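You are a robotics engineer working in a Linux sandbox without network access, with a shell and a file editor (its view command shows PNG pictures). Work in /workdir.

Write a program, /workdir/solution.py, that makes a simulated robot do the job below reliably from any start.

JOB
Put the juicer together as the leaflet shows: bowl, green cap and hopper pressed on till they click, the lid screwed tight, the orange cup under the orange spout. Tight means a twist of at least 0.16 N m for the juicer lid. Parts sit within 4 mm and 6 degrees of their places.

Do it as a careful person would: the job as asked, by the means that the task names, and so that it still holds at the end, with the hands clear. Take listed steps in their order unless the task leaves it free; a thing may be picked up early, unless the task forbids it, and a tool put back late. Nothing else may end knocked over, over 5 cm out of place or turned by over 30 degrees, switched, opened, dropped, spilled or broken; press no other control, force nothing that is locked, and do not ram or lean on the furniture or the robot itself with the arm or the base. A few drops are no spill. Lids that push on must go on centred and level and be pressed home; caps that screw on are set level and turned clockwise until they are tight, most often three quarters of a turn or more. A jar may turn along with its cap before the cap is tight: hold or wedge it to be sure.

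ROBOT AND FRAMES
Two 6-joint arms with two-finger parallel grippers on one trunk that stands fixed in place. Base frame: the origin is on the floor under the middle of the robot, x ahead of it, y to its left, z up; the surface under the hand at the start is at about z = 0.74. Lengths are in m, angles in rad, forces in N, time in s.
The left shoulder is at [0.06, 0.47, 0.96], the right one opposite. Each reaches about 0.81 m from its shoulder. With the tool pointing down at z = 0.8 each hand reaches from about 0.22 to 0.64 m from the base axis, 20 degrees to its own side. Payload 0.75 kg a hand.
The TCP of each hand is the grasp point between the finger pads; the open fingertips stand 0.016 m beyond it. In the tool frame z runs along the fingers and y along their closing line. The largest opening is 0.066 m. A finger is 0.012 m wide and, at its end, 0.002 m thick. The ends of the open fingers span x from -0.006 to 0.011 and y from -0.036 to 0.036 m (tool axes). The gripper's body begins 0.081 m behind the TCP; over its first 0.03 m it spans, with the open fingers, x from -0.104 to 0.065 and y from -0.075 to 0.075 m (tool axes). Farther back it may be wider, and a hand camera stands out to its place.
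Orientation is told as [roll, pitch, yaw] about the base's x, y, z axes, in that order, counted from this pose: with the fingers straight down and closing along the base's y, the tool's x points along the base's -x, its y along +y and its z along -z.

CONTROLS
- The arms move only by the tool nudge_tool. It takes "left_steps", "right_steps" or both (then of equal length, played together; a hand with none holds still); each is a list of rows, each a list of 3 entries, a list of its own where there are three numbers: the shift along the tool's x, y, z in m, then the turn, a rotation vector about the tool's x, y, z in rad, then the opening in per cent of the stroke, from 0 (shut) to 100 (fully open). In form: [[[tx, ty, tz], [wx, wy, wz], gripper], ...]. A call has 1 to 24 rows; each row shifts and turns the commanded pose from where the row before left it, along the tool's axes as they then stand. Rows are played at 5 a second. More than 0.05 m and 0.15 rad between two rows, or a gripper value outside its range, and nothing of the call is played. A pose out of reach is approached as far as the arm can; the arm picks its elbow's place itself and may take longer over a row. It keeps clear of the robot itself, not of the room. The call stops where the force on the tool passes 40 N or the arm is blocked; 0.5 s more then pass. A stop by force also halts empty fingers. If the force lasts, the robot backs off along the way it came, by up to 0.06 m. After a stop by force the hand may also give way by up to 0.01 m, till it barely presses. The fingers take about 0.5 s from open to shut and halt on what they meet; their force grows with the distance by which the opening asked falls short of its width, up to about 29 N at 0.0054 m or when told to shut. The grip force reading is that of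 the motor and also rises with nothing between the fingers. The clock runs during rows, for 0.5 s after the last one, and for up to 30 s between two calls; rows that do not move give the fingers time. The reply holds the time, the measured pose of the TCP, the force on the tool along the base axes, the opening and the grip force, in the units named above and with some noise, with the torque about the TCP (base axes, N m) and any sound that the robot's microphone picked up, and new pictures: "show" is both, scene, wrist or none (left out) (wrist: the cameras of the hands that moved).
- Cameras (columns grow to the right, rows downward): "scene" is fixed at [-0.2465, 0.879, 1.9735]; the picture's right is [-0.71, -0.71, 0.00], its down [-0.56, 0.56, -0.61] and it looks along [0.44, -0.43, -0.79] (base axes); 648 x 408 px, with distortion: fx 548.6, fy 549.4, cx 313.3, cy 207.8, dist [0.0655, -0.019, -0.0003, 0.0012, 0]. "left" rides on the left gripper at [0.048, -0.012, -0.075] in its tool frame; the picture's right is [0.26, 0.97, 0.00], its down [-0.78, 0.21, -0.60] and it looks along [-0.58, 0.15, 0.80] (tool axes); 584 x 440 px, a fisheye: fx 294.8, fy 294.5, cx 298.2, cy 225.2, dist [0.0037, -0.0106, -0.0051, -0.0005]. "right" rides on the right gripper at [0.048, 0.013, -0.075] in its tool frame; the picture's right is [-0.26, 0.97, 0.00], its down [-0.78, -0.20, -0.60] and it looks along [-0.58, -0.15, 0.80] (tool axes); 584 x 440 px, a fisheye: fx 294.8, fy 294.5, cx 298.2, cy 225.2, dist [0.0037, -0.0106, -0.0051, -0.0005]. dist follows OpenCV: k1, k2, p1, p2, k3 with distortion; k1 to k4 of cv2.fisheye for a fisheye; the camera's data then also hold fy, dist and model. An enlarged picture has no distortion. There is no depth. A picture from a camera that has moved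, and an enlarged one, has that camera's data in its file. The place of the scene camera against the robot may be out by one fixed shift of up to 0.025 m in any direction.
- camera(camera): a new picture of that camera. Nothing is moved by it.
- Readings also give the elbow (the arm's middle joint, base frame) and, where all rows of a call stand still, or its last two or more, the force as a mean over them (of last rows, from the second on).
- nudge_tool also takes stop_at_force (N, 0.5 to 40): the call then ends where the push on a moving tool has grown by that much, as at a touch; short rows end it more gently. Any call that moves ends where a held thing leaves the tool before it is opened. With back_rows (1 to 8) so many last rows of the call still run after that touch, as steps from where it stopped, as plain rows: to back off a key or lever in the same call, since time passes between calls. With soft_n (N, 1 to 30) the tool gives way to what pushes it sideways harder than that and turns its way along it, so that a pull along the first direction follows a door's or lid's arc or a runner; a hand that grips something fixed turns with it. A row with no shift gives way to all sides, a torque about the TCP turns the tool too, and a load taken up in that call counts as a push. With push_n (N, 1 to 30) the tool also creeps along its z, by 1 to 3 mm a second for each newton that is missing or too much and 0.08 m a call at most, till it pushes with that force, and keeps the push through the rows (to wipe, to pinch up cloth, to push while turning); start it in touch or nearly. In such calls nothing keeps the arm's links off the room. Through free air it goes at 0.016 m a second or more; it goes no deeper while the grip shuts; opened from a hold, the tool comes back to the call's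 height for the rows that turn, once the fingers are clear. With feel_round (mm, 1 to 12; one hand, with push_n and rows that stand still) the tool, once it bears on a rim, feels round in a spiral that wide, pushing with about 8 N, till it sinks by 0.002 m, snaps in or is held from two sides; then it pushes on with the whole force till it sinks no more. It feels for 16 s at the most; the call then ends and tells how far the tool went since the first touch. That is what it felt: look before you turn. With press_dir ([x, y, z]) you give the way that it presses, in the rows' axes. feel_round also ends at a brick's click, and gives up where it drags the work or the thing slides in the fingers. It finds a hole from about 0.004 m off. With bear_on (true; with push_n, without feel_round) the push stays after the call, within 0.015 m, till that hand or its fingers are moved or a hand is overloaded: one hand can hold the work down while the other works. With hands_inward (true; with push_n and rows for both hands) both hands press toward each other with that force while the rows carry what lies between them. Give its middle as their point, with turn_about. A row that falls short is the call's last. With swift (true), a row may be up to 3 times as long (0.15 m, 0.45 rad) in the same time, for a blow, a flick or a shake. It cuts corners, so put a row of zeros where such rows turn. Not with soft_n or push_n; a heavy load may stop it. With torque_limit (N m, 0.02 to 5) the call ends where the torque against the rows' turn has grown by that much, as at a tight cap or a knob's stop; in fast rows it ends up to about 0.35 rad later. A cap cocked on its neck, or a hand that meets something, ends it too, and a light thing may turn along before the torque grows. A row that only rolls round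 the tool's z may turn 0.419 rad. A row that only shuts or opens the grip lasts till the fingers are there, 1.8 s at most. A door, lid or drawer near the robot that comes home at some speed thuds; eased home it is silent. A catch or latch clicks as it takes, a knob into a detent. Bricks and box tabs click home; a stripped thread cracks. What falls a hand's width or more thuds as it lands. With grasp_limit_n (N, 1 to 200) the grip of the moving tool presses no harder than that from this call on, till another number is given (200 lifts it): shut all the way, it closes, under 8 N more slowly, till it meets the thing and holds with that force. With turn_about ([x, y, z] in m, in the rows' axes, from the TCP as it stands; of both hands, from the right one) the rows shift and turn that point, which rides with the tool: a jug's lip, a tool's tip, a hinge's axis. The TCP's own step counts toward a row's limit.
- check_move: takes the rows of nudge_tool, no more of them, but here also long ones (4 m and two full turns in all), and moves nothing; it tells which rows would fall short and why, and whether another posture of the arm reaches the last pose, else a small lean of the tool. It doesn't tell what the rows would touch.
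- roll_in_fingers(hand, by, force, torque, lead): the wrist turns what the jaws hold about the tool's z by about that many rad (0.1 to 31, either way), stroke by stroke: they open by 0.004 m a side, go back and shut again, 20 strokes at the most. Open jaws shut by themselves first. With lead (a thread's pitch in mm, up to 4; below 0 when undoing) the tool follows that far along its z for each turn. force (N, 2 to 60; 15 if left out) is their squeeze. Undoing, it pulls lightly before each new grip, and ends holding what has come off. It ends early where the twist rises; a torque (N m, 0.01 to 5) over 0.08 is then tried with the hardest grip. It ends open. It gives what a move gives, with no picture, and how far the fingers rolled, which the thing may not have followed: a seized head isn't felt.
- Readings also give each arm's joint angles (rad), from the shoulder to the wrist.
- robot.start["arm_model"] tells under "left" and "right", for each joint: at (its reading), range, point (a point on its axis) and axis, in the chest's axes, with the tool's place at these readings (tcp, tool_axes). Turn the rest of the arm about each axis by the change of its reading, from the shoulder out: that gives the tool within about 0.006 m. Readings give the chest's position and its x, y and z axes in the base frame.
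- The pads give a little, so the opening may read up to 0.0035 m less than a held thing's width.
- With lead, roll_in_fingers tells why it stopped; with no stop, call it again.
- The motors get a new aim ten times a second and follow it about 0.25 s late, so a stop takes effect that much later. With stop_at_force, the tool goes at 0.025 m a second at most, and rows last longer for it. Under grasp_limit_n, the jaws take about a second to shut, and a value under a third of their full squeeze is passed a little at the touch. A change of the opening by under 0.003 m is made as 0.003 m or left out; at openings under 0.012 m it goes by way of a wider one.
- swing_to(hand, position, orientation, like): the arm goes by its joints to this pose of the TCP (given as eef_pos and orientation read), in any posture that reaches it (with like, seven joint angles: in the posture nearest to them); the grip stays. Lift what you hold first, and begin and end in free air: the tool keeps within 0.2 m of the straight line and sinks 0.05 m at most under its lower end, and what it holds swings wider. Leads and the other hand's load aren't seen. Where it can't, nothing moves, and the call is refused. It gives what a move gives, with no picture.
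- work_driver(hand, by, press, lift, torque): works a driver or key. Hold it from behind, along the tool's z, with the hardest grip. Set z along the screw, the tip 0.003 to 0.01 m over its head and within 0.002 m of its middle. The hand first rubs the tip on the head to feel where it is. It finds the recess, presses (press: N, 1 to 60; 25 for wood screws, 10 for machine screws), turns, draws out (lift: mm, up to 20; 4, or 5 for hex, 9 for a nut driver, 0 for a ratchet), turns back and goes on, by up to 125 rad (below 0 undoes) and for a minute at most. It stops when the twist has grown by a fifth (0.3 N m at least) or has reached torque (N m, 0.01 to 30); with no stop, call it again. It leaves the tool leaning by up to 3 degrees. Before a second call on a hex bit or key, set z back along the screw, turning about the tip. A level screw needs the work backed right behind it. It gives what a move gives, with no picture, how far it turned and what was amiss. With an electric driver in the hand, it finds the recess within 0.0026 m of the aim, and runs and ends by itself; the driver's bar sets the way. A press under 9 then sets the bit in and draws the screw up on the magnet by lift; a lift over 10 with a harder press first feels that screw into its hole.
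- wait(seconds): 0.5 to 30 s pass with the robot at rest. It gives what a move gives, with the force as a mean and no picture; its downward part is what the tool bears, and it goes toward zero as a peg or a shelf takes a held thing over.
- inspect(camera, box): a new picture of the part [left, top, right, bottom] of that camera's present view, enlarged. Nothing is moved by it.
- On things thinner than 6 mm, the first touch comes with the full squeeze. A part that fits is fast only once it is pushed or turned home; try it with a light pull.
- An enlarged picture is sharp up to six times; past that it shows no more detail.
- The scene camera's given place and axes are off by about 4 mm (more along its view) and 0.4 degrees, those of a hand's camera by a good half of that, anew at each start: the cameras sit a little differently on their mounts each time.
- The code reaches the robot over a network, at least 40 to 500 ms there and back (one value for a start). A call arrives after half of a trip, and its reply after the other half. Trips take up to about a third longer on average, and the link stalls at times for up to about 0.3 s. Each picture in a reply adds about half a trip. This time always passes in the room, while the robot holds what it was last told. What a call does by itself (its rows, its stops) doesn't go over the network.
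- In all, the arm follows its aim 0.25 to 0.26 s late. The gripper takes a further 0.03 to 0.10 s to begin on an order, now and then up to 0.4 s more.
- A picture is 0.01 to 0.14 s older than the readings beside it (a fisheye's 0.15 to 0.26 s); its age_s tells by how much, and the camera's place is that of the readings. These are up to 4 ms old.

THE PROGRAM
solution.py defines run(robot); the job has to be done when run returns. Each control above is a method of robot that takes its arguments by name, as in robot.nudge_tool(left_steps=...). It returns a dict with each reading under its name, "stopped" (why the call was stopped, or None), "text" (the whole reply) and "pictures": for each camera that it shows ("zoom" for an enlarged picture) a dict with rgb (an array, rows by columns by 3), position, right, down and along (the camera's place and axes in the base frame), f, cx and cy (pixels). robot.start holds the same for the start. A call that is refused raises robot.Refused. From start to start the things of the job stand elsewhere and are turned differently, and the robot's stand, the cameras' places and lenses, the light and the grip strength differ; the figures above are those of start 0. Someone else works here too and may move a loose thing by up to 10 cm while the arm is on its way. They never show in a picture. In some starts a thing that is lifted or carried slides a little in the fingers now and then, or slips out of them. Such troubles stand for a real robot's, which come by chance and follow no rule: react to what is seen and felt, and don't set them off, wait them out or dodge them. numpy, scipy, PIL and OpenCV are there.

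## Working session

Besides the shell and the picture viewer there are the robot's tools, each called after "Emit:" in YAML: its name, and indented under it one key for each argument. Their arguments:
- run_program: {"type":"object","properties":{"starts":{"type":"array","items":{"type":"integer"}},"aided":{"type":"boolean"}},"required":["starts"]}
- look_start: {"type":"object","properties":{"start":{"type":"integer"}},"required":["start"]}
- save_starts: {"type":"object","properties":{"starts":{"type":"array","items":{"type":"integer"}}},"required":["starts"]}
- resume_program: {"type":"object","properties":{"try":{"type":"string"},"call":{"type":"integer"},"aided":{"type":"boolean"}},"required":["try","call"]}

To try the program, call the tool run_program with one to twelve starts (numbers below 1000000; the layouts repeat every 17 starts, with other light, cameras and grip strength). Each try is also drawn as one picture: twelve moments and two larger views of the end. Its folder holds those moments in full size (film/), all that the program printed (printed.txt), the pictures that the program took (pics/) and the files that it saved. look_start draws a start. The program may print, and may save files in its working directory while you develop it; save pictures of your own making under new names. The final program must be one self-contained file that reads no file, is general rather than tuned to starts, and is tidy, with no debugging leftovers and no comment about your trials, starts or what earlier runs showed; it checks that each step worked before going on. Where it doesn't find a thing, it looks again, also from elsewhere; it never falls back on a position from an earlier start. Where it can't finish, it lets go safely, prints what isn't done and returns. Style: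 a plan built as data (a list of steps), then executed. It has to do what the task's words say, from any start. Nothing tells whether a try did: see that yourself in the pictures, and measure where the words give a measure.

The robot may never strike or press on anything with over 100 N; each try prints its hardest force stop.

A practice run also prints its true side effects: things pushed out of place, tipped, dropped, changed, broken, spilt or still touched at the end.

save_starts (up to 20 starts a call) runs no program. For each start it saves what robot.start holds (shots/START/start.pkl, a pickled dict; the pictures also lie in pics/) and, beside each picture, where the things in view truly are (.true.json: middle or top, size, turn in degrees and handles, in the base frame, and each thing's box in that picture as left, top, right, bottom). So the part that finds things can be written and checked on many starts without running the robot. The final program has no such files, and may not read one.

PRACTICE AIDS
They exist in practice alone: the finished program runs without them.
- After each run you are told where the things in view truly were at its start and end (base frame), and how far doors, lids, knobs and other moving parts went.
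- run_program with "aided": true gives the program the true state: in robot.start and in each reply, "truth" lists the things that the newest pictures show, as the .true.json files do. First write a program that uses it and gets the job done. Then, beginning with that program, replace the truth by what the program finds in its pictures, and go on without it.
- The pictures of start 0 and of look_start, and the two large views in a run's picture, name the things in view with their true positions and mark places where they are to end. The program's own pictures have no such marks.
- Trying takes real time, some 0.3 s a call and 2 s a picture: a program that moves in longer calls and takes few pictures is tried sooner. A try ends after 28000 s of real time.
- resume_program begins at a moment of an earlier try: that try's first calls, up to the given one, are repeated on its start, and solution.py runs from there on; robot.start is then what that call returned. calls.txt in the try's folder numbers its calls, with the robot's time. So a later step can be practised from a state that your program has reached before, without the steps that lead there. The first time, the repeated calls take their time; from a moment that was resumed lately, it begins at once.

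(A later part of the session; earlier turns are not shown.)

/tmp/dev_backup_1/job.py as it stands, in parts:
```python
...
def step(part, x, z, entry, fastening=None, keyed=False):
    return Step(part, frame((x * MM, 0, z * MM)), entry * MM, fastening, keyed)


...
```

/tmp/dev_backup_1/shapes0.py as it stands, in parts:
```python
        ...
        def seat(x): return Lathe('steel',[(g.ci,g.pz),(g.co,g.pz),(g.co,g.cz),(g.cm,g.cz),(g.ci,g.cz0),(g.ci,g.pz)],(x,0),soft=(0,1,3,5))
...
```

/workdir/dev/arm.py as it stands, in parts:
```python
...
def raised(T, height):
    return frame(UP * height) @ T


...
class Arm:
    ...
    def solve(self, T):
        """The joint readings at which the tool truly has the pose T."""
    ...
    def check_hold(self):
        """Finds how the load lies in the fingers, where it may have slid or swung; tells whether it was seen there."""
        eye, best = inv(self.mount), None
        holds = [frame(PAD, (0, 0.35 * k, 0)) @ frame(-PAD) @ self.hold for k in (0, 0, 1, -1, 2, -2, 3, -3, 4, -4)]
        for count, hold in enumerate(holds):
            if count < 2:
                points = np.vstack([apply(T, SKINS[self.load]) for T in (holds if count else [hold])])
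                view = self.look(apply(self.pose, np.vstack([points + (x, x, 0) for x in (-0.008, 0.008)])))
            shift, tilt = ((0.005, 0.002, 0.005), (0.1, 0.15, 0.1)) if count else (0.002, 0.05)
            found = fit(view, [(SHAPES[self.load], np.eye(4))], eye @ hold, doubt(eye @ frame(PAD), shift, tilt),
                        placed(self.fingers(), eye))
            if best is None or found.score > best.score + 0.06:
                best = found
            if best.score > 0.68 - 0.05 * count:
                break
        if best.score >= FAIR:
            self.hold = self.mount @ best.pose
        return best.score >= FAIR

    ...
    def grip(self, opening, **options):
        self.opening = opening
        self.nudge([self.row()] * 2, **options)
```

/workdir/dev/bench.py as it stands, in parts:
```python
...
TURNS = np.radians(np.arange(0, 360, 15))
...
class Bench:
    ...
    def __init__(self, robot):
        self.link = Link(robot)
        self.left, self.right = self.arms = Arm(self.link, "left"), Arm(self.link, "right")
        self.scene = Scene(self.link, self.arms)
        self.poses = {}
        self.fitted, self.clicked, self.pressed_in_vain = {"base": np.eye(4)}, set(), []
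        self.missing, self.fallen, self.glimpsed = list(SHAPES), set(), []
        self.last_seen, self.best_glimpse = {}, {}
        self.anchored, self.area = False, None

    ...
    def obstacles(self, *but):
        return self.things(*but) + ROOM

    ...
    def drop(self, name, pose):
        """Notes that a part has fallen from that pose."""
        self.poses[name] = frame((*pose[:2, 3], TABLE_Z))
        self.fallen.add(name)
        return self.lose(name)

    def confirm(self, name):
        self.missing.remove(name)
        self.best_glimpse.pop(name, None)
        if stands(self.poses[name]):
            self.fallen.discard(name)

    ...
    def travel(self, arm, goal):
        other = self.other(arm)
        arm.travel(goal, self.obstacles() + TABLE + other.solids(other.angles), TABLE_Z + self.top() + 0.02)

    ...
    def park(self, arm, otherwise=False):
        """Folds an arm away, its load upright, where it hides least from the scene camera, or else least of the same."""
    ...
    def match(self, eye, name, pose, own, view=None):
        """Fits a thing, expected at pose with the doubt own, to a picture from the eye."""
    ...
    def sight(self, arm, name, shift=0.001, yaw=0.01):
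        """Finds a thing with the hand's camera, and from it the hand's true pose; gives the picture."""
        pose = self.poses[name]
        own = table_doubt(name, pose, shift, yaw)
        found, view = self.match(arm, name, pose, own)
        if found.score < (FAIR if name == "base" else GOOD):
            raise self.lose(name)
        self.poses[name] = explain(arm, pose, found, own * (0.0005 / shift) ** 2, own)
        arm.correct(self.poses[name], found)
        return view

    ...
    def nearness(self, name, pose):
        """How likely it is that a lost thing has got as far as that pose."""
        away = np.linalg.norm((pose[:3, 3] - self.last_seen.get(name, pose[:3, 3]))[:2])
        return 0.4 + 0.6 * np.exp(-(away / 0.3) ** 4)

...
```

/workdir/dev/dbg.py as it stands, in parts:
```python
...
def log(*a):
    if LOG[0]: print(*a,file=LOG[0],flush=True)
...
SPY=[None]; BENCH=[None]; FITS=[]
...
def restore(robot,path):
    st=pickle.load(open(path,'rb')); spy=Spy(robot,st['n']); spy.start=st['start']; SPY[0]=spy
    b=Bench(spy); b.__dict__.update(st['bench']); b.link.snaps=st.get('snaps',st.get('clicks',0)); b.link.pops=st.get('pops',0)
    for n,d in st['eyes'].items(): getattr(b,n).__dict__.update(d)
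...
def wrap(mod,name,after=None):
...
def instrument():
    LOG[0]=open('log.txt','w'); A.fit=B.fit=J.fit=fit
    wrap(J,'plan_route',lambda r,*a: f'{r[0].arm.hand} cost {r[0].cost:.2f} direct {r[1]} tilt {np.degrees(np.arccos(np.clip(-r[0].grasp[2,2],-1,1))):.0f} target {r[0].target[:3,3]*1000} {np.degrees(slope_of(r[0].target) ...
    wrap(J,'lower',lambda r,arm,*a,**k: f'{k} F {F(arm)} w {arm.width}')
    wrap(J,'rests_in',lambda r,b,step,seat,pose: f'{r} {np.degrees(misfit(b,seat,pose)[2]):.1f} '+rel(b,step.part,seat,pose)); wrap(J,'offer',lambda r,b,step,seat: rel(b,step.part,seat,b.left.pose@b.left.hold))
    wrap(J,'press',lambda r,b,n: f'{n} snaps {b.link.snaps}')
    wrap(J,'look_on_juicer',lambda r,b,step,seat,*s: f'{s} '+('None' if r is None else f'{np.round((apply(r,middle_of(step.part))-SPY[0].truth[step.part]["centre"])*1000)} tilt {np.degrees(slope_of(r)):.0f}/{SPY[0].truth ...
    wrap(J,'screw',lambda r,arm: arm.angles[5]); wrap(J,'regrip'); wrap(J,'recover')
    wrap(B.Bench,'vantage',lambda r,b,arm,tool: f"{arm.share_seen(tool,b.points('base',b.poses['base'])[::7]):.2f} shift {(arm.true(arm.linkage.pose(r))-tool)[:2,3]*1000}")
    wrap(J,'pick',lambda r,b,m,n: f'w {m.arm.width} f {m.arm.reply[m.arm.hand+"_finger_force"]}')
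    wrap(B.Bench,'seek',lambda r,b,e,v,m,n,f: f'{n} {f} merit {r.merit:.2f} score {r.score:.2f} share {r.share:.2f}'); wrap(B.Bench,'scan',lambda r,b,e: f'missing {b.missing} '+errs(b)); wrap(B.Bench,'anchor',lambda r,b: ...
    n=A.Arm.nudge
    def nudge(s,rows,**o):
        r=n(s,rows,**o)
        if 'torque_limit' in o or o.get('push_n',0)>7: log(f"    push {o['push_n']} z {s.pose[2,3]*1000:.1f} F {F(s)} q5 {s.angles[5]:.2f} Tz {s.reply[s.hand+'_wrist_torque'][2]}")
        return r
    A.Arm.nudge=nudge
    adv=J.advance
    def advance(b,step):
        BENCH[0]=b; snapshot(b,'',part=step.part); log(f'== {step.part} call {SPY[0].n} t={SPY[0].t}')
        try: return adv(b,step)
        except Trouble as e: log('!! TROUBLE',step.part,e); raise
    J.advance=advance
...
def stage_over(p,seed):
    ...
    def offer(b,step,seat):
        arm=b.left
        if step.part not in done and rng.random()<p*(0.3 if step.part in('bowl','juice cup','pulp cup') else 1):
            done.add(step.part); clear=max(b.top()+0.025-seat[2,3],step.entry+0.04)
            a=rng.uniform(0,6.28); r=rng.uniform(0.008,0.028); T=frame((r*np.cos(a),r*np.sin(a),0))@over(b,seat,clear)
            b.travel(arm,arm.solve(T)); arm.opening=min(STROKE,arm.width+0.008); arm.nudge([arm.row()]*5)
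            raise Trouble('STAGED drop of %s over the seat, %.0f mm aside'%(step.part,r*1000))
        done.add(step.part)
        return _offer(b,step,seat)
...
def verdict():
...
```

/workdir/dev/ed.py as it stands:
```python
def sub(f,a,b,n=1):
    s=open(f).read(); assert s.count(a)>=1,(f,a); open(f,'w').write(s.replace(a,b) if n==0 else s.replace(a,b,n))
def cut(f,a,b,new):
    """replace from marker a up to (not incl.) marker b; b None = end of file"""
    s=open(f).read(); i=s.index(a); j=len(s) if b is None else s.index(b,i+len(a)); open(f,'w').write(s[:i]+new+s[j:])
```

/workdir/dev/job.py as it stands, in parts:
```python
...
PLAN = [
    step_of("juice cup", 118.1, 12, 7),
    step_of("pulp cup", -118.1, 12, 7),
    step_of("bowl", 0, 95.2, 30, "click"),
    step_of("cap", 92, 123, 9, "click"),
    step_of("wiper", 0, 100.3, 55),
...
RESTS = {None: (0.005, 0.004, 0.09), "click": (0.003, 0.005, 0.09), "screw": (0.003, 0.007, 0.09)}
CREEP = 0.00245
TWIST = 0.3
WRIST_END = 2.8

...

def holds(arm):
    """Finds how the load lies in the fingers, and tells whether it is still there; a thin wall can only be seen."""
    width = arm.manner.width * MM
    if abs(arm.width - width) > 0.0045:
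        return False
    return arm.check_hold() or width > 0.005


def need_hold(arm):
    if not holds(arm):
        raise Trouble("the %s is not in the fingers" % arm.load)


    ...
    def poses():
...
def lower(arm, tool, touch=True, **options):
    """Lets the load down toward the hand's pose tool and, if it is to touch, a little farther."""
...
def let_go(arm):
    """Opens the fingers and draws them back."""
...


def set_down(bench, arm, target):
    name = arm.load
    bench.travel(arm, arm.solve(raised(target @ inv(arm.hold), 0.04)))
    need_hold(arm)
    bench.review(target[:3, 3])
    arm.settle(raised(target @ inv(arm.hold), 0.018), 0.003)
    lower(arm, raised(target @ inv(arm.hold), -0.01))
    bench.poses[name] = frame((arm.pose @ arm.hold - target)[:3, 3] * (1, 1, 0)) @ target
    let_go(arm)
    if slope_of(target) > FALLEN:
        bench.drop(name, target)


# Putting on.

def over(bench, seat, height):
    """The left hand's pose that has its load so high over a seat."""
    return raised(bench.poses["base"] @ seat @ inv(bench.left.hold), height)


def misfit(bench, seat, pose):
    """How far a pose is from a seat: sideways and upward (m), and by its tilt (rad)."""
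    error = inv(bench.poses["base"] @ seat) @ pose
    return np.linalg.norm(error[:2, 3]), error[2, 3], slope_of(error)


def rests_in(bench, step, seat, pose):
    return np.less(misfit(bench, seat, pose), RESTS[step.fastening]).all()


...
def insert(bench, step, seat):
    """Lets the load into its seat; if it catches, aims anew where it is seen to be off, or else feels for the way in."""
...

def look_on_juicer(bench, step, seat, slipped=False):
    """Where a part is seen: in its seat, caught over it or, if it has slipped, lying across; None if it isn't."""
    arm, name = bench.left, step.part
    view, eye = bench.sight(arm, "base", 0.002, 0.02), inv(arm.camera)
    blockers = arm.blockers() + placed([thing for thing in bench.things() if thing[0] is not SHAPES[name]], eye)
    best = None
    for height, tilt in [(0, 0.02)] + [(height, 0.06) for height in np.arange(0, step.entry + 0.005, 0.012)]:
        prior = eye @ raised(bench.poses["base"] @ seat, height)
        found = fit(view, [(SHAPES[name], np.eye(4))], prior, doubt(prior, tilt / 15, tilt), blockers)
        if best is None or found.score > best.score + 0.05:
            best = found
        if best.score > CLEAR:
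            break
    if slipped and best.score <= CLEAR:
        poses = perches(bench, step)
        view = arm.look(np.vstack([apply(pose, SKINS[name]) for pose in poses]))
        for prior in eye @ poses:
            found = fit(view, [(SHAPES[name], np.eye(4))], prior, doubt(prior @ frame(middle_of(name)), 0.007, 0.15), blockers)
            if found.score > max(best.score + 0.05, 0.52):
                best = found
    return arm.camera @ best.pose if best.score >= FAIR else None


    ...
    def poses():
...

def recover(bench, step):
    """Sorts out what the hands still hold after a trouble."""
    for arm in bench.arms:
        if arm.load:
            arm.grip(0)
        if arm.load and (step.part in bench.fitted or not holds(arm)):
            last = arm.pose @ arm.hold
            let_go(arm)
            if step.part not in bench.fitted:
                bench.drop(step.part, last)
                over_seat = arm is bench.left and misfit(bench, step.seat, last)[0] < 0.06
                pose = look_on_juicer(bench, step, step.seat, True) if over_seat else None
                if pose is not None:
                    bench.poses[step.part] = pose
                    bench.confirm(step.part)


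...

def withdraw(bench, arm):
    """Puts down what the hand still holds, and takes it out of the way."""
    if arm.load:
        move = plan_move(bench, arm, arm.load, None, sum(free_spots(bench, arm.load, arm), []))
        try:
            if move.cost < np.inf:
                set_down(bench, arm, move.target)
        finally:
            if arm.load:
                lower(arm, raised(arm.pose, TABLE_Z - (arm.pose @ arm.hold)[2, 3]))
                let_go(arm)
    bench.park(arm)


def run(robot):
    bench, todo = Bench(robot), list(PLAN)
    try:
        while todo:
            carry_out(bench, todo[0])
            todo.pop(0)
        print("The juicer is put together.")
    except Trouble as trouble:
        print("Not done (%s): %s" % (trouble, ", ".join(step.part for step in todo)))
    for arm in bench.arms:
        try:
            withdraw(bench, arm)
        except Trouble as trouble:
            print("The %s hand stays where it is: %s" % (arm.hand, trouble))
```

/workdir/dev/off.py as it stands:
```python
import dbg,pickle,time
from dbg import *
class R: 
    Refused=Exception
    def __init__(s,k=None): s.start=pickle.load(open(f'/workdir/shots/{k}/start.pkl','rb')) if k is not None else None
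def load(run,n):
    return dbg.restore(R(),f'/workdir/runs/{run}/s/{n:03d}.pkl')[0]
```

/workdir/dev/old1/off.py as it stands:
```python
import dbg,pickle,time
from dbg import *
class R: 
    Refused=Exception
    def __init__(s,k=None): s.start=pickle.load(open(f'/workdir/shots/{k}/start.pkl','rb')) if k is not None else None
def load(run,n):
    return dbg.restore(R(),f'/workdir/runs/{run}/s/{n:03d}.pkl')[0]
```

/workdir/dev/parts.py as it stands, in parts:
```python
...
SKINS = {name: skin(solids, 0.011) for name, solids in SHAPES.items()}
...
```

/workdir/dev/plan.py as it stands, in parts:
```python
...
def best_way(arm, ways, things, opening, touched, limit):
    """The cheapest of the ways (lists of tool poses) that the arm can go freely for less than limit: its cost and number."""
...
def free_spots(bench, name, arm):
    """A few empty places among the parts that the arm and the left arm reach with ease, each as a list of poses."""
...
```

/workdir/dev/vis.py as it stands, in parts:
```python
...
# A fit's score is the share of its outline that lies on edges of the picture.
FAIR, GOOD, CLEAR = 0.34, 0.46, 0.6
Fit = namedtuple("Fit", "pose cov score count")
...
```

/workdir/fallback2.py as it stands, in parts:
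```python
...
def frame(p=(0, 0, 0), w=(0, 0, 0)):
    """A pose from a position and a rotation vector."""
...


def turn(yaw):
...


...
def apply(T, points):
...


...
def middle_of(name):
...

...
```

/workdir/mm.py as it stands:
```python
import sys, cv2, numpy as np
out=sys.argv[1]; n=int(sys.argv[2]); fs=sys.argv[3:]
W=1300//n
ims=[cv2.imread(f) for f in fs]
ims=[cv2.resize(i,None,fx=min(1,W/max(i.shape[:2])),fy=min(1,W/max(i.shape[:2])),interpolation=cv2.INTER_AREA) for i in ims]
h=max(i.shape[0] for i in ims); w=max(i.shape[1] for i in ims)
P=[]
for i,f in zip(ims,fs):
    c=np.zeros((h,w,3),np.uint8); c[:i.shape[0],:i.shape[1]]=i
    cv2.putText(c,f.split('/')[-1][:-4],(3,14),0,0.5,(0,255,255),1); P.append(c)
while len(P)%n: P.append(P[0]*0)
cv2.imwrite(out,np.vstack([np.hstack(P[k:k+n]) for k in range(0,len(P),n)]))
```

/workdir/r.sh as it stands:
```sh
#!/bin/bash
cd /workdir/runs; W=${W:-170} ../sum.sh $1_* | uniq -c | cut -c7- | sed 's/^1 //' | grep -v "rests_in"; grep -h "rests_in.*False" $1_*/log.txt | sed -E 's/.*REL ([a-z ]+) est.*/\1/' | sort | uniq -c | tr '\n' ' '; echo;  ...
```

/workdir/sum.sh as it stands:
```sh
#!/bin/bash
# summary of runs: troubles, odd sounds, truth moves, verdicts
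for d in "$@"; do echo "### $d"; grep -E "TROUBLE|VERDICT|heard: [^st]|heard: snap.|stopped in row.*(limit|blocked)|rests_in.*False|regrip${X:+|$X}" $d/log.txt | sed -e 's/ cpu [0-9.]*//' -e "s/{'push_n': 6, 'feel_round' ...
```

```bash
cd /workdir/runs; python - <<'E'
import re,glob,collections
import numpy as np,pickle,sys
sys.path.insert(0,'/workdir/dev')
st=collections.defaultdict(list)
for f in sorted(glob.glob('0[45]*_start*/log.txt')):
    part=None
    L=open(f).read().split('\n')
    for i,l in enumerate(L):
        m=re.match(r'== (.*) call',l)
        if m: part=m[1]
        m=re.match(r'\s+(pick|lower) \[.* w (-?[\d.]+)',l)
        if m and (m[1]=='lower' or 'check_hold' in L[i-1]): st[part].append(float(m[2])*1000)
        m=re.match(r'\s+\[(\d+)\] check_hold (.*?) (0.(3[4-9]|4\d|5[0-3])) n=',l)
        if m and 'check_hold' not in L[i+1] and 'check_hold' not in L[i-1]: print(f[:11],l[:100])
for p,v in st.items(): print(p,len(v),np.round(np.percentile(v,[0,1,5,50,95,100]),1))
import off
for f in sorted(glob.glob('05[01]*_start*/s/*.pkl'))[:0]: pass
E
grep -h "wrist\|width" /dev/null; python - <<'E'
import re,glob
for f in sorted(glob.glob('/workdir/runs/0[45]*_start*/log.txt')):
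    L=open(f).read().split('\n'); i=0
    while i<len(L):
        m=re.match(r'\s+\[(\d+)\] check_hold (.*?) (-?[\d.]+) n=',L[i])
        if not m: i+=1; continue
        sc=[]; c=int(m[1]); name=m[2]; j=i
        while i<len(L) and (k:=re.match(r'\s+\[(\d+)\] check_hold (.*?) (-?[\d.]+) n=',L[i])) and int(k[1])<=c+1 and len(sc)<10: sc.append(float(k[3])); i+=1
        if 0.34<=max(sc)<0.54: print(f[14:25],c,name,sc,'|',L[j-1][:60].strip(),'|',L[i][:60].strip())
E
```

```text
juice cup 118 [ 0.  53.  55.8 56.5 57.8 58.3]
pulp cup 134 [53.6 54.3 55.7 57.4 58.  58.1]
bowl 74 [1.2 1.3 1.3 1.5 2.6 2.7]
cap 138 [20.3 20.3 20.4 21.  21.5 21.6]
wiper 79 [3.4 3.4 3.5 4.5 6.6 6.9]
strainer 110 [ 3.8  5.6  6.   8.6 10.  55.8]
auger 81 [18.8 18.8 18.9 19.  19.2 19.2]
lid 71 [43.7 43.7 43.8 44.3 45.2 45.3]
hopper 146 [ 0.   0.   0.   0.6  1.4 53.5]
pusher 86 [22.6 22.8 22.9 23.4 23.9 24.1]
None 10 [3.4 3.4 3.4 7.8 8.1 8.1]
041_start44 140 bowl [0.48, 0.49, 0.48, 0.48, 0.43] | [133] sight bowl 0.64 n=1034 d=[0.6 0.5 0.2] [ 0.4 -0.4 - | pick [141 t=214.5] cpu 3.1 w 0.0024 f 27.6
041_start44 304 strainer [0.38, 0.3, 0.29, 0.32, 0.32, 0.31, 0.23] | [299] sight strainer 0.69 n=433 d=[-0.3  0.5  0.3] [ 0.3 | pick [305 t=478.1] cpu 3.9 w 0.01 f 0.0
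046_start52 118 bowl [0.49, 0.53, 0.53, 0.49, 0.42] | vantage [116 t=163.6] cpu 0.0 0.22 shift [-0. -0.] | [120] sight base 0.58 n=945 d=[-1.3  2.6 -1. ] [ 0.1 -0.
046_start52 123 bowl [0.53, 0.53, 0.26, 0.53, 0.45] | [120] sight base 0.58 n=945 d=[-1.3  2.6 -1. ] [ 0.1 -0. | [125] sight base 0.66 n=1026 d=[-1.   0.3  0.5] [-0.   0.
046_start56 155 bowl [0.52, 0.53, 0.52, 0.52, 0.2] | [152] sight base 0.60 n=908 d=[ 0.2 -0.3  0.1] [ 0.1 -0.6 | [157] sight base 0.63 n=958 d=[0.2 0.6 1.4] [-0.   0.2 -0
050_start58 312 auger [0.48, 0.44, 0.39, 0.46, 0.33, 0.35] | lower [311 t=392.2] cpu 0.0 {} F [-4.2  0.9 10.1] w 0.0189 | rests_in [313 t=392.2] cpu 0.0 True 0.8 REL auger est [ 2.
050_start62 354 hopper [0.08, 0.23, 0.11, 0.18, 0.11, 0.0, 0.11, 0.38] | plan_route [352 t=477.1] cpu 0.7 right cost 3.35 direct Fa | [356] review base 0.71 n=3449 d=[-0.1  0.1 -0.5] [-0.  -0
056_start76 109 bowl [0.3, 0.36, 0.29, 0.42, 0.28, 0.33, 0.37] | !! TROUBLE bowl STAGED drop of bowl over the seat, 8 mm asid | recover [110 t=132.1] cpu 3.1
056_start77 381 bowl [0.25, 0.3, 0.22, 0.28, 0.28, 0.24, 0.34, 0.23] | !! TROUBLE bowl STAGED drop of bowl over the seat, 9 mm asid | [385] sight base 0.73 n=1203 d=[-4.   7.7  0.2] [ 0.3 -0.
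```

```bash
cd /workdir/runs; grep -A26 "== hopper call 352" 050_start62/log.txt | grep -v "seek hopper" | cut -c1-150 | tail -16; cd /workdir; python mm.py v/a.png 3 runs/050_start62/o/354_check_hold_hopper.jpg runs/050_start62/o/355_check_hold_hopper7.jpg runs/056_start76/o/110_check_hold_bowl3.jpg
```

```text
   [356] review pusher 0.83 n=180 d=[-0.1 -0.  -1.1] [ 0. -0. -0.]
   [357 t=490.7] {} right hand out of reach, approached as far as the arm can: row 8 (row 8: joint 2 at its end (1 is at the shoulder); short by 0.005
   [358 t=491.5] {} right hand out of reach, approached as far as the arm can: row 1 (row 1: joint 2 at its end (1 is at the shoulder); short by 0.006
   [359 t=492.3] {} right hand out of reach, approached as far as the arm can: row 1 (row 1: joint 2 at its end (1 is at the shoulder); short by 0.006
   [360 t=493.1] {} right hand out of reach, approached as far as the arm can: row 1 (row 1: joint 2 at its end (1 is at the shoulder); short by 0.005
   [361 t=494.5] {'push_n': 6} right hand out of reach, approached as far as the arm can: row 4 (row 4: joint 2 at its end (1 is at the shoulder); sho
   [362 t=495.6] {'push_n': 6} right hand out of reach, approached as far as the arm can: row 3 (row 3: joint 2 at its end (1 is at the shoulder); sho
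   [363 t=496.8] {'push_n': 6} right hand out of reach, approached as far as the arm can: row 3 (row 3: joint 2 at its end (1 is at the shoulder); sho
   [364 t=498.0] {'push_n': 6} right hand out of reach, approached as far as the arm can: row 3 (row 3: joint 2 at its end (1 is at the shoulder); sho
   [365 t=499.0] {'push_n': 6} right hand out of reach, approached as far as the arm can: row 2 (row 2: joint 2 at its end (1 is at the shoulder); sho
   [366 t=500.1] {'push_n': 6} right hand out of reach, approached as far as the arm can: row 2 (row 2: joint 2 at its end (1 is at the shoulder); sho
   [367 t=501.1] {'push_n': 6} right hand out of reach, approached as far as the arm can: row 2 (row 2: joint 2 at its end (1 is at the shoulder); sho
   [368 t=502.1] {'push_n': 6} right hand out of reach, approached as far as the arm can: row 2 (row 2: joint 2 at its end (1 is at the shoulder); sho
  lower [368 t=502.1] cpu 0.0 {} F [3.2 1.5 1.1] w 0.0
   [370 t=504.9] {} right hand out of reach, approached as far as the arm can: row 1 (row 1: joint 2 at its end (1 is at the shoulder); short by 0.006
== hopper call 370 t=504.9
```

View /workdir/v/a.png

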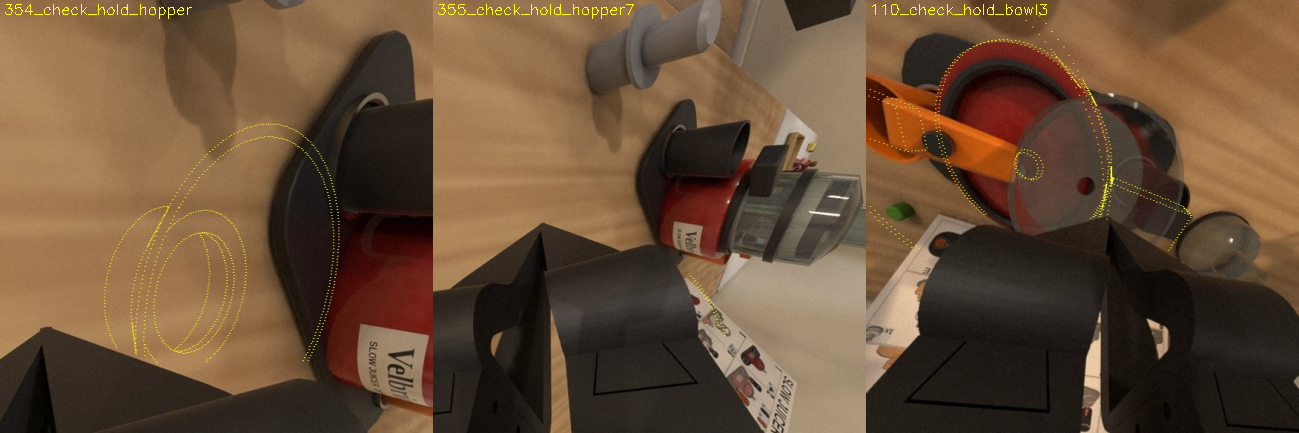

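```bash
cd /workdir/dev; grep -h "check_hold cap" ../runs/05[01]*/log.txt | sed -E 's/.* n=([0-9]+) .*/\1/' | sort -n | head -3 | tr '\n' ' '; grep -h "\[355\] check_hold" ../runs/050_start62/log.txt | cut -c1-45 | tail -2; python - <<'E'
from ed import *
sub('vis.py','FAIR, GOOD, CLEAR = 0.34, 0.46, 0.6','FAIR, HELD, GOOD, CLEAR = 0.34, 0.43, 0.46, 0.6')
sub('arm.py','''        eye, best = inv(self.mount), None
        holds =''','''        eye, best = inv(self.mount), Fit(None, None, 0, 0)
        holds =''')
sub('arm.py','''            if best is None or found.score > best.score + 0.06:
''','''            if found.score > best.score + 0.06 and found.count > 60:
''')
sub('arm.py','''        if best.score >= FAIR:
            self.hold = self.mount @ best.pose
        return best.score >= FAIR''','''        if best.score >= HELD:
            self.hold = self.mount @ best.pose
        return best.score >= HELD''')
cut('job.py','def holds(arm):','def need_hold','''def holds(arm):
    """Finds how the load lies in the fingers, and tells whether it is both felt and seen there."""
    return abs(arm.width - arm.manner.width * MM) < 0.0045 and arm.check_hold()


''')
sub('job.py','''        bench.drop(name, target)

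''','''        bench.drop(name, target)


def put_aside(bench, arm):
    """Lets the load down on a free place just as it hangs, which may be from the very fingertips."""
    name, stance = arm.load, frame(-arm.pose[:3, 3]) @ arm.pose
    if arm.pose[2, 3] > TABLE_Z + 0.14:
        hang = np.linalg.norm(apply(arm.hold, SKINS[name]), axis=1).max()
        ways = [[raised(spot[0], hang + 0.02) @ turn(a) @ stance] for spot in free_spots(bench, name, arm) for a in TURNS]
        cost, k = best_way(arm, ways, bench.obstacles(), arm.width, [], np.inf)
        arm.hold = inv(arm.pose) @ raised(arm.pose @ arm.hold, -0.03)
        if cost < np.inf:
            with suppress(Trouble):
                bench.travel(arm, arm.solve(ways[k][0]))
    lower(arm, raised(arm.pose, TABLE_Z + 0.03 - arm.pose[2, 3]))
    let_go(arm)
    bench.drop(name, arm.pose)

''')
cut('job.py','def recover(bench, step):','def advance','''def give_up_hold(bench, arm, step):
    """Notes that the load has slipped out, and looks for it on the juicer if it was over that."""
    last = arm.pose @ arm.hold
    let_go(arm)
    bench.drop(step.part, last)
    if arm is bench.left and misfit(bench, step.seat, last)[0] < 0.05:
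        pose = look_on_juicer(bench, step, step.seat, lying=step.seat[0, 3] == 0)
        if pose is not None:
            bench.poses[step.part] = pose
            bench.confirm(step.part)


def recover(bench, step):
    """Sorts out what the hands still hold after a trouble."""
    for arm in [arm for arm in bench.arms if arm.load]:
        if step.part in bench.fitted:
            let_go(arm)
            continue
        arm.grip(0)
        if holds(arm):
            continue
        if arm.width > EMPTY:
            put_aside(bench, arm)
        else:
            give_up_hold(bench, arm, step)


''')
sub('job.py','CREEP = 0.00245\n','CREEP = 0.00245\nEMPTY = 0.0008\n')
sub('job.py','seat, slipped=False):','seat, lying=False):')
sub('job.py','caught over it or, if it has slipped, lying across; None','caught over it or, if asked, lying across the top; None')
sub('job.py','if slipped and best.score','if lying and best.score')
cut('job.py','def withdraw(bench, arm):','def run(robot)','')
sub('job.py','''            withdraw(bench, arm)
''','''            if arm.load:
                put_aside(bench, arm)
            bench.park(arm)
''')
sub('bench.py','self.last_seen, self.best_glimpse = {}, {}','self.last_seen, self.best_glimpse, self.mistaken = {}, {}, []')
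sub('bench.py','''        if found.score < (FAIR if name == "base" else GOOD):
''','''        if found.score < (FAIR if name == "base" else GOOD):
            if name in self.fallen:
                self.mistaken.append(apply(pose, middle_of(name)))
''')
sub('bench.py','''        """How likely it is that a lost thing has got as far as that pose."""''','''        """How likely it is that a lost thing has got as far as that pose; less so where a find has proved mistaken."""''')
sub('bench.py','''        return 0.4 + 0.6 * np.exp(-(away / 0.3) ** 4)''','''        mistakes = sum(np.linalg.norm(apply(pose, middle_of(name)) - place) < 0.05 for place in self.mistaken)
        return (0.4 + 0.6 * np.exp(-(away / 0.3) ** 4)) * 0.6 ** mistakes''')
sub('dbg.py',"lambda r,b,step,seat,*s: f'{s} '","lambda r,b,step,seat,*s,**k: f'{k} '")
sub('dbg.py',"wrap(J,'regrip');","wrap(J,'regrip'); wrap(J,'put_aside',lambda r,b,arm: arm.pose[:3,3]*1000);")
E
cat > ../solution.py <<'E'
import sys; sys.path.insert(0,'/workdir/dev')
import dbg
from dbg import *
def run(robot):
    instrument(); b,more=restore(robot,'/workdir/runs/056_start79/s/375.pkl'); SPY[0].n=376
    b.left.reply=b.right.reply=robot.start
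    k=[s.part for s in PLAN].index(more['part']); J.PLAN=PLAN[k:k+1]; J.Bench=lambda r: b
    J.recover(b,PLAN[k]); J.run(SPY[0]); verdict()
E
sed -n 375,378p ../runs/056_start79/calls.txt
```

```text
150 151 153    [355] check_hold hopper 0.11 n=494 d=[46.6
   [355] check_hold hopper 0.38 n=39 d=[15.7 
375 680.6 s inspect
376 690.7 s nudge_tool
377 691.0 s inspect
378 691.8 s inspect
```

Emit:
resume_program:
  try: "056_start79"
  call: 376
  aided: true

```text
start 79: the program ran to its end; ended at 800 s after 60 calls; force stops 0; side effects: none; picture: runs/057_start79/film.png
truly, at the start (base frame, m): juicer base middle [0.473, 0.311, 0.802], turned 44.0 degrees; juice cup middle [0.361, -0.032, 0.779], turned 73.0 degrees; pulp cup middle [0.436, -0.137, 0.779], turned 107.0 degrees; wiper frame middle [0.639, 0.751, 0.775], turned -168.0 degrees; juicer strainer middle [0.562, 0.018, 0.782], turned -90.0 degrees; juicer auger middle [0.437, 0.095, 0.787], turned 90.0 degrees; food pusher middle [0.322, 0.07, 0.786], turned 102.0 degrees; juicer bowl middle [0.384, 0.664, 0.77], turned -98.0 degrees; drip stop cap middle [0.301, -0.127, 0.751], turned 164.0 degrees; juicer lid middle [0.565, 0.576, 0.792], turned -89.0 degrees; juicer hopper middle [0.616, -0.16, 0.758], turned -115.0 degrees; juicer leaflet middle [0.767, 0.276, 0.873], turned -94.0 degrees
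truly, at the end (base frame, m): juicer base middle [0.473, 0.311, 0.802], turned 44.0 degrees; juice cup middle [0.559, 0.392, 0.791], turned 161.0 degrees; pulp cup middle [0.389, 0.229, 0.791], turned -164.0 degrees; wiper frame middle [0.472, 0.31, 0.875], turned -77.0 degrees; juicer strainer middle [0.472, 0.31, 0.883], turned 149.0 degrees; juicer auger middle [0.437, 0.095, 0.787], turned 90.0 degrees; food pusher middle [0.322, 0.07, 0.786], turned 102.0 degrees; juicer bowl middle [0.467, 0.321, 0.865], turned 44.0 degrees; drip stop cap middle [0.539, 0.375, 0.874], turned -98.0 degrees; juicer lid middle [0.565, 0.576, 0.792], turned -89.0 degrees; juicer hopper middle [0.616, -0.16, 0.758], turned -115.0 degrees
The juicer is put together.
```

```bash
cd /workdir/runs/057_start79; grep -v "\] seek strainer\|review\|\] look_on" log.txt | cut -c1-170 | head -60
```

```text
   [378] check_hold strainer 0.16 n=358 d=[ -3.3 -15.9   0.3] [-7.4 -0.3 -5.7]
   [379] check_hold strainer 0.24 n=295 d=[-0.3 -2.9  6.3] [ 3.6 -2.4 -4. ]
   [379] check_hold strainer 0.18 n=261 d=[  1.3  26.3 -20.3] [21.1 -0.9 -3.4]
   [379] check_hold strainer 0.21 n=287 d=[ -8.9 -22.5   4.9] [-12.2   2.8  -8.1]
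   [379] check_hold strainer 0.23 n=394 d=[ -4.5  17.9 -11.9] [ 4.2  4.1 11.9]
   [379] check_hold strainer 0.18 n=257 d=[-20.6 -39.   -0.1] [-19.1   7.9 -19.2]
   [379] check_hold strainer 0.14 n=414 d=[ 5.2 21.2  1.4] [-2.2 -1.7 17.7]
   [379] check_hold strainer 0.24 n=234 d=[  1.2  38.7 -11.3] [26.7 -0.4  4.3]
   [379] check_hold strainer 0.23 n=244 d=[19.4 35.9 31.8] [ 17.3 -15.6   5.6]
   [379] check_hold strainer 0.21 n=383 d=[8.1 4.2 7.3] [-6.1 -3.5  5. ]
  lower [382 t=711.6] cpu 0.0 {} F [0.3 0.4 7.7] w 0.0125
   TRUTH strainer [0.364, 0.643, 0.787] -> [0.378, 0.638, 0.777] yaw -143.0->-142.0 tilt 72
  put_aside [384 t=716.2] cpu 0.1 [380.9 669.3 887.9]
  recover [384 t=716.2] cpu 3.8 
== strainer call 384 t=716.2
  seek [393 t=723.3] cpu 2.8 strainer False merit 0.00 score 0.00 share 0.00
  seek [394 t=723.3] cpu 2.4 strainer True merit 0.41 score 0.71 share 1.00
  scan [394 t=723.3] cpu 5.3 missing ['strainer'] stra [3, 1, 0] tilt 72/72
  seek [402 t=737.2] cpu 3.0 strainer False merit 0.00 score 0.00 share 0.00
  seek [403 t=737.2] cpu 3.7 strainer True merit 0.52 score 0.78 share 1.00
  scan [403 t=737.2] cpu 6.8 missing [] stra [6, -2, 0] tilt 72/72
== strainer call 403 t=737.2
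  plan_route [403 t=737.2] cpu 0.8 left cost 2.11 direct False tilt 38 target [380. 540. 740.] 0
   [405] sight strainer 0.89 n=359 d=[-1.4 -4.8 -1.2] [-1.  0. -0.]
   [408] sight strainer 0.91 n=367 d=[-0.7  0.4 -0.2] [-0.   0.2 -0.1]
   [414] check_hold strainer 0.88 n=297 d=[7.9 9.4 5.4] [ 4.6 -8.4  2.9]
  pick [414 t=764.8] cpu 1.5 w 0.0089 f 32.7
== strainer call 414 t=764.8
  plan_route [414 t=764.8] cpu 1.6 left cost 2.21 direct True tilt 31 target [474.7 310.3 840.3] 0
  vantage [414 t=764.8] cpu 0.0 0.02 shift [40.  0.]
   [416] check_hold strainer 0.89 n=282 d=[ 0.2 -0.   0.1] [ 0.  -0.2 -0. ]
   [417] sight base 0.75 n=393 d=[ 4.1 -7.7  3.2] [-1.1 -0.5 -1.5]
   [420] check_hold strainer 0.87 n=283 d=[-0.  -0.1 -0. ] [-0.  0. -0.]
  offer [428 t=785.2] cpu 1.5 REL strainer est [-1.   0.3 26. ] true [-3.   0.  25.7] tilt 0
  lower [429 t=787.4] cpu 0.0 {} F [1.9 0.8 1.6] w 0.0086
   [430] check_hold strainer 0.85 n=280 d=[ 0.1 -0.1 -0.1] [-0. -0. -0.]
  rests_in [430 t=787.4] cpu 0.0 True 0.1 REL strainer est [ 1.4 -0.6 -2.7] true [-1.  -1.  -2.3] tilt 0
   [434] sight base 0.69 n=1075 d=[ 0.  -1.9 -0.4] [-0.2  0.1  0.4]
  look_on_juicer [434 t=792.5] cpu 0.8 {} [ 2.  0. -0.] tilt 0/0
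  rests_in [434 t=792.5] cpu 0.0 True 0.3 REL strainer est [-0.6 -0.2 -0.2] true [-1.  -1.  -0.3] tilt 0
== strainer call 434 t=792.5
VERDICT FAIL ['auger [ -36. -216. -104.] tilt 0', 'lid [  92.   265.  -145.2] tilt 0', 'hopper [ 143.  -471.  -238.2] tilt 0', 'pusher [-151.  -241.  -208.2] tilt 0'] sna
```

```bash
cd /workdir/dev; python - <<'E'
from ed import *
sub('job.py','"the %s is not in the fingers" % arm.load','"the %s does not lie in the fingers as it should" % arm.load')
sub('dbg.py',"p*(0.3 if step.part in('bowl','juice cup','pulp cup') else 1)","p*(0 if step.part in('bowl','juice cup','pulp cup','cap') else 1)")
E
cat > ../solution.py <<'E'
import sys; sys.path.insert(0,'/workdir/dev')
import dbg
def run(robot): dbg.run(robot,over=0.8)
E
```

```text
(no output)
```

Emit:
run_program:
  starts: [80,81,82,83]
  aided: true

```text
start 80: the program ran to its end; ended at 2156 s after 1295 calls; force stops 0; side effects: none; picture: runs/058_start80/film.png
truly, at the start (base frame, m): juicer base middle [0.451, 0.24, 0.802], turned 2.0 degrees; juice cup middle [0.408, -0.161, 0.779], turned 107.0 degrees; pulp cup middle [0.317, -0.189, 0.779], turned 169.0 degrees; wiper frame middle [0.609, 0.639, 0.775], turned -116.0 degrees; juicer strainer middle [0.519, 0.011, 0.782], turned -142.0 degrees; juicer auger middle [0.556, -0.111, 0.787], turned -16.0 degrees; food pusher middle [0.448, -0.379, 0.786], turned -166.0 degrees; juicer bowl middle [0.357, 0.503, 0.77], turned -87.0 degrees; drip stop cap middle [0.447, -0.09, 0.751], turned -39.0 degrees; juicer lid middle [0.538, 0.474, 0.792], turned -180.0 degrees; juicer hopper middle [0.609, -0.229, 0.758], turned 112.0 degrees
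truly, at the end (base frame, m): juicer base middle [0.451, 0.24, 0.802], turned 2.0 degrees; juice cup middle [0.571, 0.245, 0.791], turned -161.0 degrees; pulp cup middle [0.334, 0.236, 0.791], turned -127.0 degrees; wiper frame middle [0.452, 0.241, 0.876], turned -47.0 degrees; juicer strainer middle [0.451, 0.241, 0.884], turned -163.0 degrees; juicer auger middle [0.451, 0.24, 0.892], turned 38.0 degrees; food pusher middle [0.448, -0.379, 0.786], turned -166.0 degrees; juicer bowl middle [0.454, 0.252, 0.866], turned 1.0 degrees; drip stop cap middle [0.543, 0.242, 0.876], turned 38.0 degrees; juicer lid middle [0.451, 0.24, 0.942], turned -76.0 degrees; juicer hopper middle [0.609, -0.229, 0.758], turned 112.0 degrees
bowl: the bowl is not where it was
wiper: STAGED drop of wiper over the seat, 20 mm aside
strainer: STAGED drop of strainer over the seat, 9 mm aside
lid: STAGED drop of lid over the seat, 11 mm aside
lid: no arm can bring the lid to its place
lid: the lid is not where it was
lid: no arm can bring the lid to its place
lid: no arm can bring the lid to its place
lid: no arm can bring the lid to its place
lid: no arm can bring the lid to its place
lid: no arm can bring the lid to its place
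lid: no arm can bring the lid to its place
lid: no arm can bring the lid to its place
GAVE UP lid
Not done (too many troubles): lid, hopper, pusher

start 81: the program ran to its end; ended at 1031 s after 616 calls; force stops 0; side effects: none; picture: runs/058_start81/film.png
truly, at the start (base frame, m): juicer base middle [0.446, 0.296, 0.802], turned -96.0 degrees; juice cup middle [0.319, 0.058, 0.779], turned -121.0 degrees; pulp cup middle [0.336, -0.112, 0.779], turned -69.0 degrees; wiper frame middle [0.558, 0.769, 0.775], turned 110.0 degrees; juicer strainer middle [0.559, 0.042, 0.782], turned 97.0 degrees; juicer auger middle [0.288, 0.23, 0.787], turned -59.0 degrees; food pusher middle [0.445, 0.067, 0.786], turned 17.0 degrees; juicer bowl middle [0.322, 0.647, 0.77], turned -78.0 degrees; drip stop cap middle [0.314, 0.341, 0.751], turned 77.0 degrees; juicer lid middle [0.504, 0.551, 0.792], turned -92.0 degrees; juicer hopper middle [0.563, -0.193, 0.758], turned 137.0 degrees
truly, at the end (base frame, m): juicer base middle [0.446, 0.296, 0.802], turned -96.0 degrees; juice cup middle [0.435, 0.178, 0.791], turned -126.0 degrees; pulp cup middle [0.46, 0.412, 0.791], turned -61.0 degrees; wiper frame middle [0.447, 0.295, 0.875], turned 169.0 degrees; juicer strainer middle [0.445, 0.296, 0.883], turned 178.0 degrees; juicer auger middle [0.445, 0.296, 0.891], turned 39.0 degrees; food pusher middle [0.445, 0.296, 0.995], turned 73.0 degrees; juicer bowl middle [0.458, 0.292, 0.865], turned -97.0 degrees; drip stop cap middle [0.435, 0.205, 0.874], turned -48.0 degrees; juicer lid middle [0.446, 0.296, 0.938], turned -42.0 degrees; juicer hopper middle [0.446, 0.296, 0.997], turned -41.0 degrees
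wiper: STAGED drop of wiper over the seat, 19 mm aside
auger: STAGED drop of auger over the seat, 20 mm aside
lid: STAGED drop of lid over the seat, 16 mm aside
lid: the lid is not where it was
hopper: STAGED drop of hopper over the seat, 25 mm aside
hopper: the hopper does not lie in the fingers as it should
pusher: STAGED drop of pusher over the seat, 11 mm aside
The juicer is put together.

start 82: the program ran to its end; ended at 1372 s after 859 calls; force stops 0; side effects: none; picture: runs/058_start82/film.png
truly, at the start (base frame, m): juicer base middle [0.43, 0.301, 0.802], turned 14.0 degrees; juice cup middle [0.393, -0.265, 0.779], turned 136.0 degrees; pulp cup middle [0.312, -0.165, 0.779], turned -69.0 degrees; wiper frame middle [0.407, 0.758, 0.775], turned -172.0 degrees; juicer strainer middle [0.472, 0.093, 0.782], turned 132.0 degrees; juicer auger middle [0.279, -0.047, 0.787], turned -25.0 degrees; food pusher middle [0.511, -0.036, 0.786], turned -96.0 degrees; juicer bowl middle [0.305, 0.552, 0.77], turned -98.0 degrees; drip stop cap middle [0.321, 0.134, 0.751], turned 157.0 degrees; juicer lid middle [0.624, 0.569, 0.792], turned -86.0 degrees; juicer hopper middle [0.543, -0.217, 0.758], turned 78.0 degrees
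truly, at the end (base frame, m): juicer base middle [0.43, 0.301, 0.802], turned 14.0 degrees; juice cup middle [0.545, 0.327, 0.791], turned 151.0 degrees; pulp cup middle [0.316, 0.271, 0.791], turned 35.0 degrees; wiper frame middle [0.431, 0.301, 0.875], turned 173.0 degrees; juicer strainer middle [0.43, 0.301, 0.883], turned -179.0 degrees; juicer auger middle [0.428, 0.301, 0.891], turned 25.0 degrees; food pusher middle [0.429, 0.3, 0.995], turned -98.0 degrees; juicer bowl middle [0.43, 0.313, 0.865], turned 14.0 degrees; drip stop cap middle [0.519, 0.323, 0.874], turned -128.0 degrees; juicer lid middle [0.43, 0.301, 0.938], turned 84.0 degrees; juicer hopper middle [0.43, 0.301, 0.997], turned -146.0 degrees
wiper: STAGED drop of wiper over the seat, 18 mm aside
strainer: STAGED drop of strainer over the seat, 21 mm aside
auger: STAGED drop of auger over the seat, 24 mm aside
lid: STAGED drop of lid over the seat, 22 mm aside
lid: the lid is not where it was
hopper: STAGED drop of hopper over the seat, 9 mm aside
hopper: the hopper is not where it was
pusher: STAGED drop of pusher over the seat, 27 mm aside
The juicer is put together.

start 83: the program ran to its end; ended at 1289 s after 600 calls; force stops 0; side effects: none; picture: runs/058_start83/film.png
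truly, at the start (base frame, m): juicer base middle [0.348, 0.106, 0.802], turned 2.0 degrees; juice cup middle [0.43, -0.098, 0.779], turned 155.0 degrees; pulp cup middle [0.265, -0.261, 0.779], turned -49.0 degrees; wiper frame middle [0.529, 0.566, 0.775], turned -33.0 degrees; juicer strainer middle [0.616, -0.155, 0.782], turned -22.0 degrees; juicer auger middle [0.328, -0.052, 0.787], turned 178.0 degrees; food pusher middle [0.42, -0.215, 0.786], turned 121.0 degrees; juicer bowl middle [0.276, 0.425, 0.77], turned -105.0 degrees; drip stop cap middle [0.338, -0.155, 0.751], turned -127.0 degrees; juicer lid middle [0.494, 0.352, 0.792], turned 151.0 degrees; juicer hopper middle [0.509, -0.339, 0.758], turned 164.0 degrees; juicer leaflet middle [0.704, 0.139, 0.873], turned -90.0 degrees
truly, at the end (base frame, m): juicer base middle [0.348, 0.106, 0.802], turned 2.0 degrees; juice cup middle [0.467, 0.109, 0.791], turned 86.0 degrees; pulp cup middle [0.229, 0.099, 0.791], turned 132.0 degrees; wiper frame middle [0.349, 0.106, 0.875], turned -102.0 degrees; juicer strainer middle [0.349, 0.105, 0.883], turned 46.0 degrees; juicer auger middle [0.348, 0.105, 0.891], turned 165.0 degrees; food pusher middle [0.349, 0.104, 0.995], turned 136.0 degrees; juicer bowl middle [0.351, 0.118, 0.865], turned 2.0 degrees; drip stop cap middle [0.338, -0.155, 0.751], turned -127.0 degrees; juicer lid middle [0.348, 0.106, 0.938], turned -144.0 degrees; juicer hopper middle [0.348, 0.106, 0.997], turned 149.0 degrees
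cap: no arm can bring the cap to its place
cap: no arm can bring the cap to its place
cap: no arm can bring the cap to its place
cap: no arm can bring the cap to its place
cap: no arm can bring the cap to its place
cap: no arm can bring the cap to its place
cap: no arm can bring the cap to its place
cap: no arm can bring the cap to its place
cap: no arm can bring the cap to its place
cap: no arm can bring the cap to its place
GAVE UP cap
auger: STAGED drop of auger over the seat, 9 mm aside
lid: STAGED drop of lid over the seat, 25 mm aside
pusher: STAGED drop of pusher over the seat, 23 mm aside
The juicer is put together.
```

```bash
cd /workdir/runs; X="look_on_juicer .*True|put_aside" ../r.sh 058 | grep -v STAGED
```

```text
### 058_start80
!! bowl the bowl is not where it was
  look_on_juicer [277 t=417.8] {'lying': np.True_} [2. 2. 0.] tilt 48/48
  look_on_juicer [326 t=521.2] {'lying': np.True_} [ 2.  1. -1.] tilt 0/0
  look_on_juicer [437 t=700.9] {'lying': np.True_} None
   [450 t=742.8] {} heard: pop
!! lid no arm can bring the lid to its place
!! lid the lid is not where it was
      7 !! lid no arm can bring the lid to its place
!! GAVE UP lid
VERDICT FAIL ['cap [ 0.1 -1.2  2. ] tilt 0', 'lid [0.  0.  4.8] tilt 0', 'hopper [ 158.  -469.  -238.2] tilt 0', 'pusher [  -3.  -619.  -208.2] tilt 0'] snaps 2 t 2155.7 
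### 058_start81
  look_on_juicer [224 t=308.9] {'lying': np.True_} [-1.  0. -2.] tilt 38/37
  look_on_juicer [306 t=456.5] {'lying': np.True_} [ 1. -7.  2.] tilt 25/35
  look_on_juicer [355 t=545.4] {'lying': np.True_} [17.  5.  4.] tilt 8/29
!! lid the lid is not where it was
!! hopper the hopper does not lie in the fingers as it should
  look_on_juicer [582 t=955.3] {'lying': np.True_} [-0.  0.  1.] tilt 38/38
VERDICT OK [] snaps 3 t 1030.9 
### 058_start82
  look_on_juicer [274 t=370.2] {'lying': np.True_} [-1.  2. -1.] tilt 41/41
  look_on_juicer [326 t=466.7] {'lying': np.True_} [ 1.  1. -1.] tilt 0/0
  look_on_juicer [377 t=541.2] {'lying': np.True_} [ 1. -1. -0.] tilt 1/0
  look_on_juicer [430 t=610.7] {'lying': np.True_} [ 202. -266.  145.] tilt 2/118
!! lid the lid is not where it was
  look_on_juicer [678 t=1047.6] {'lying': np.True_} [-137. -118.  262.] tilt 53/171
!! hopper the hopper is not where it was
  look_on_juicer [805 t=1271.6] {'lying': np.True_} [-1.  1. -1.] tilt 77/77
VERDICT OK [] snaps 3 t 1372.0 
### 058_start83
     10 !! cap no arm can bring the cap to its place
!! GAVE UP cap
  look_on_juicer [325 t=677.1] {'lying': np.True_} [-5. -4. -0.] tilt 2/0
  look_on_juicer [378 t=767.0] {'lying': np.True_} [-5. -3.  1.] tilt 30/30
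  look_on_juicer [539 t=1131.1] {'lying': np.True_} [-4. -3. -0.] tilt 64/63
VERDICT FAIL ['cap [-101.9 -264.2 -123. ] tilt 0'] snaps 2 t 1287.9 
      1 strainer 
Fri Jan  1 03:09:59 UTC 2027
```

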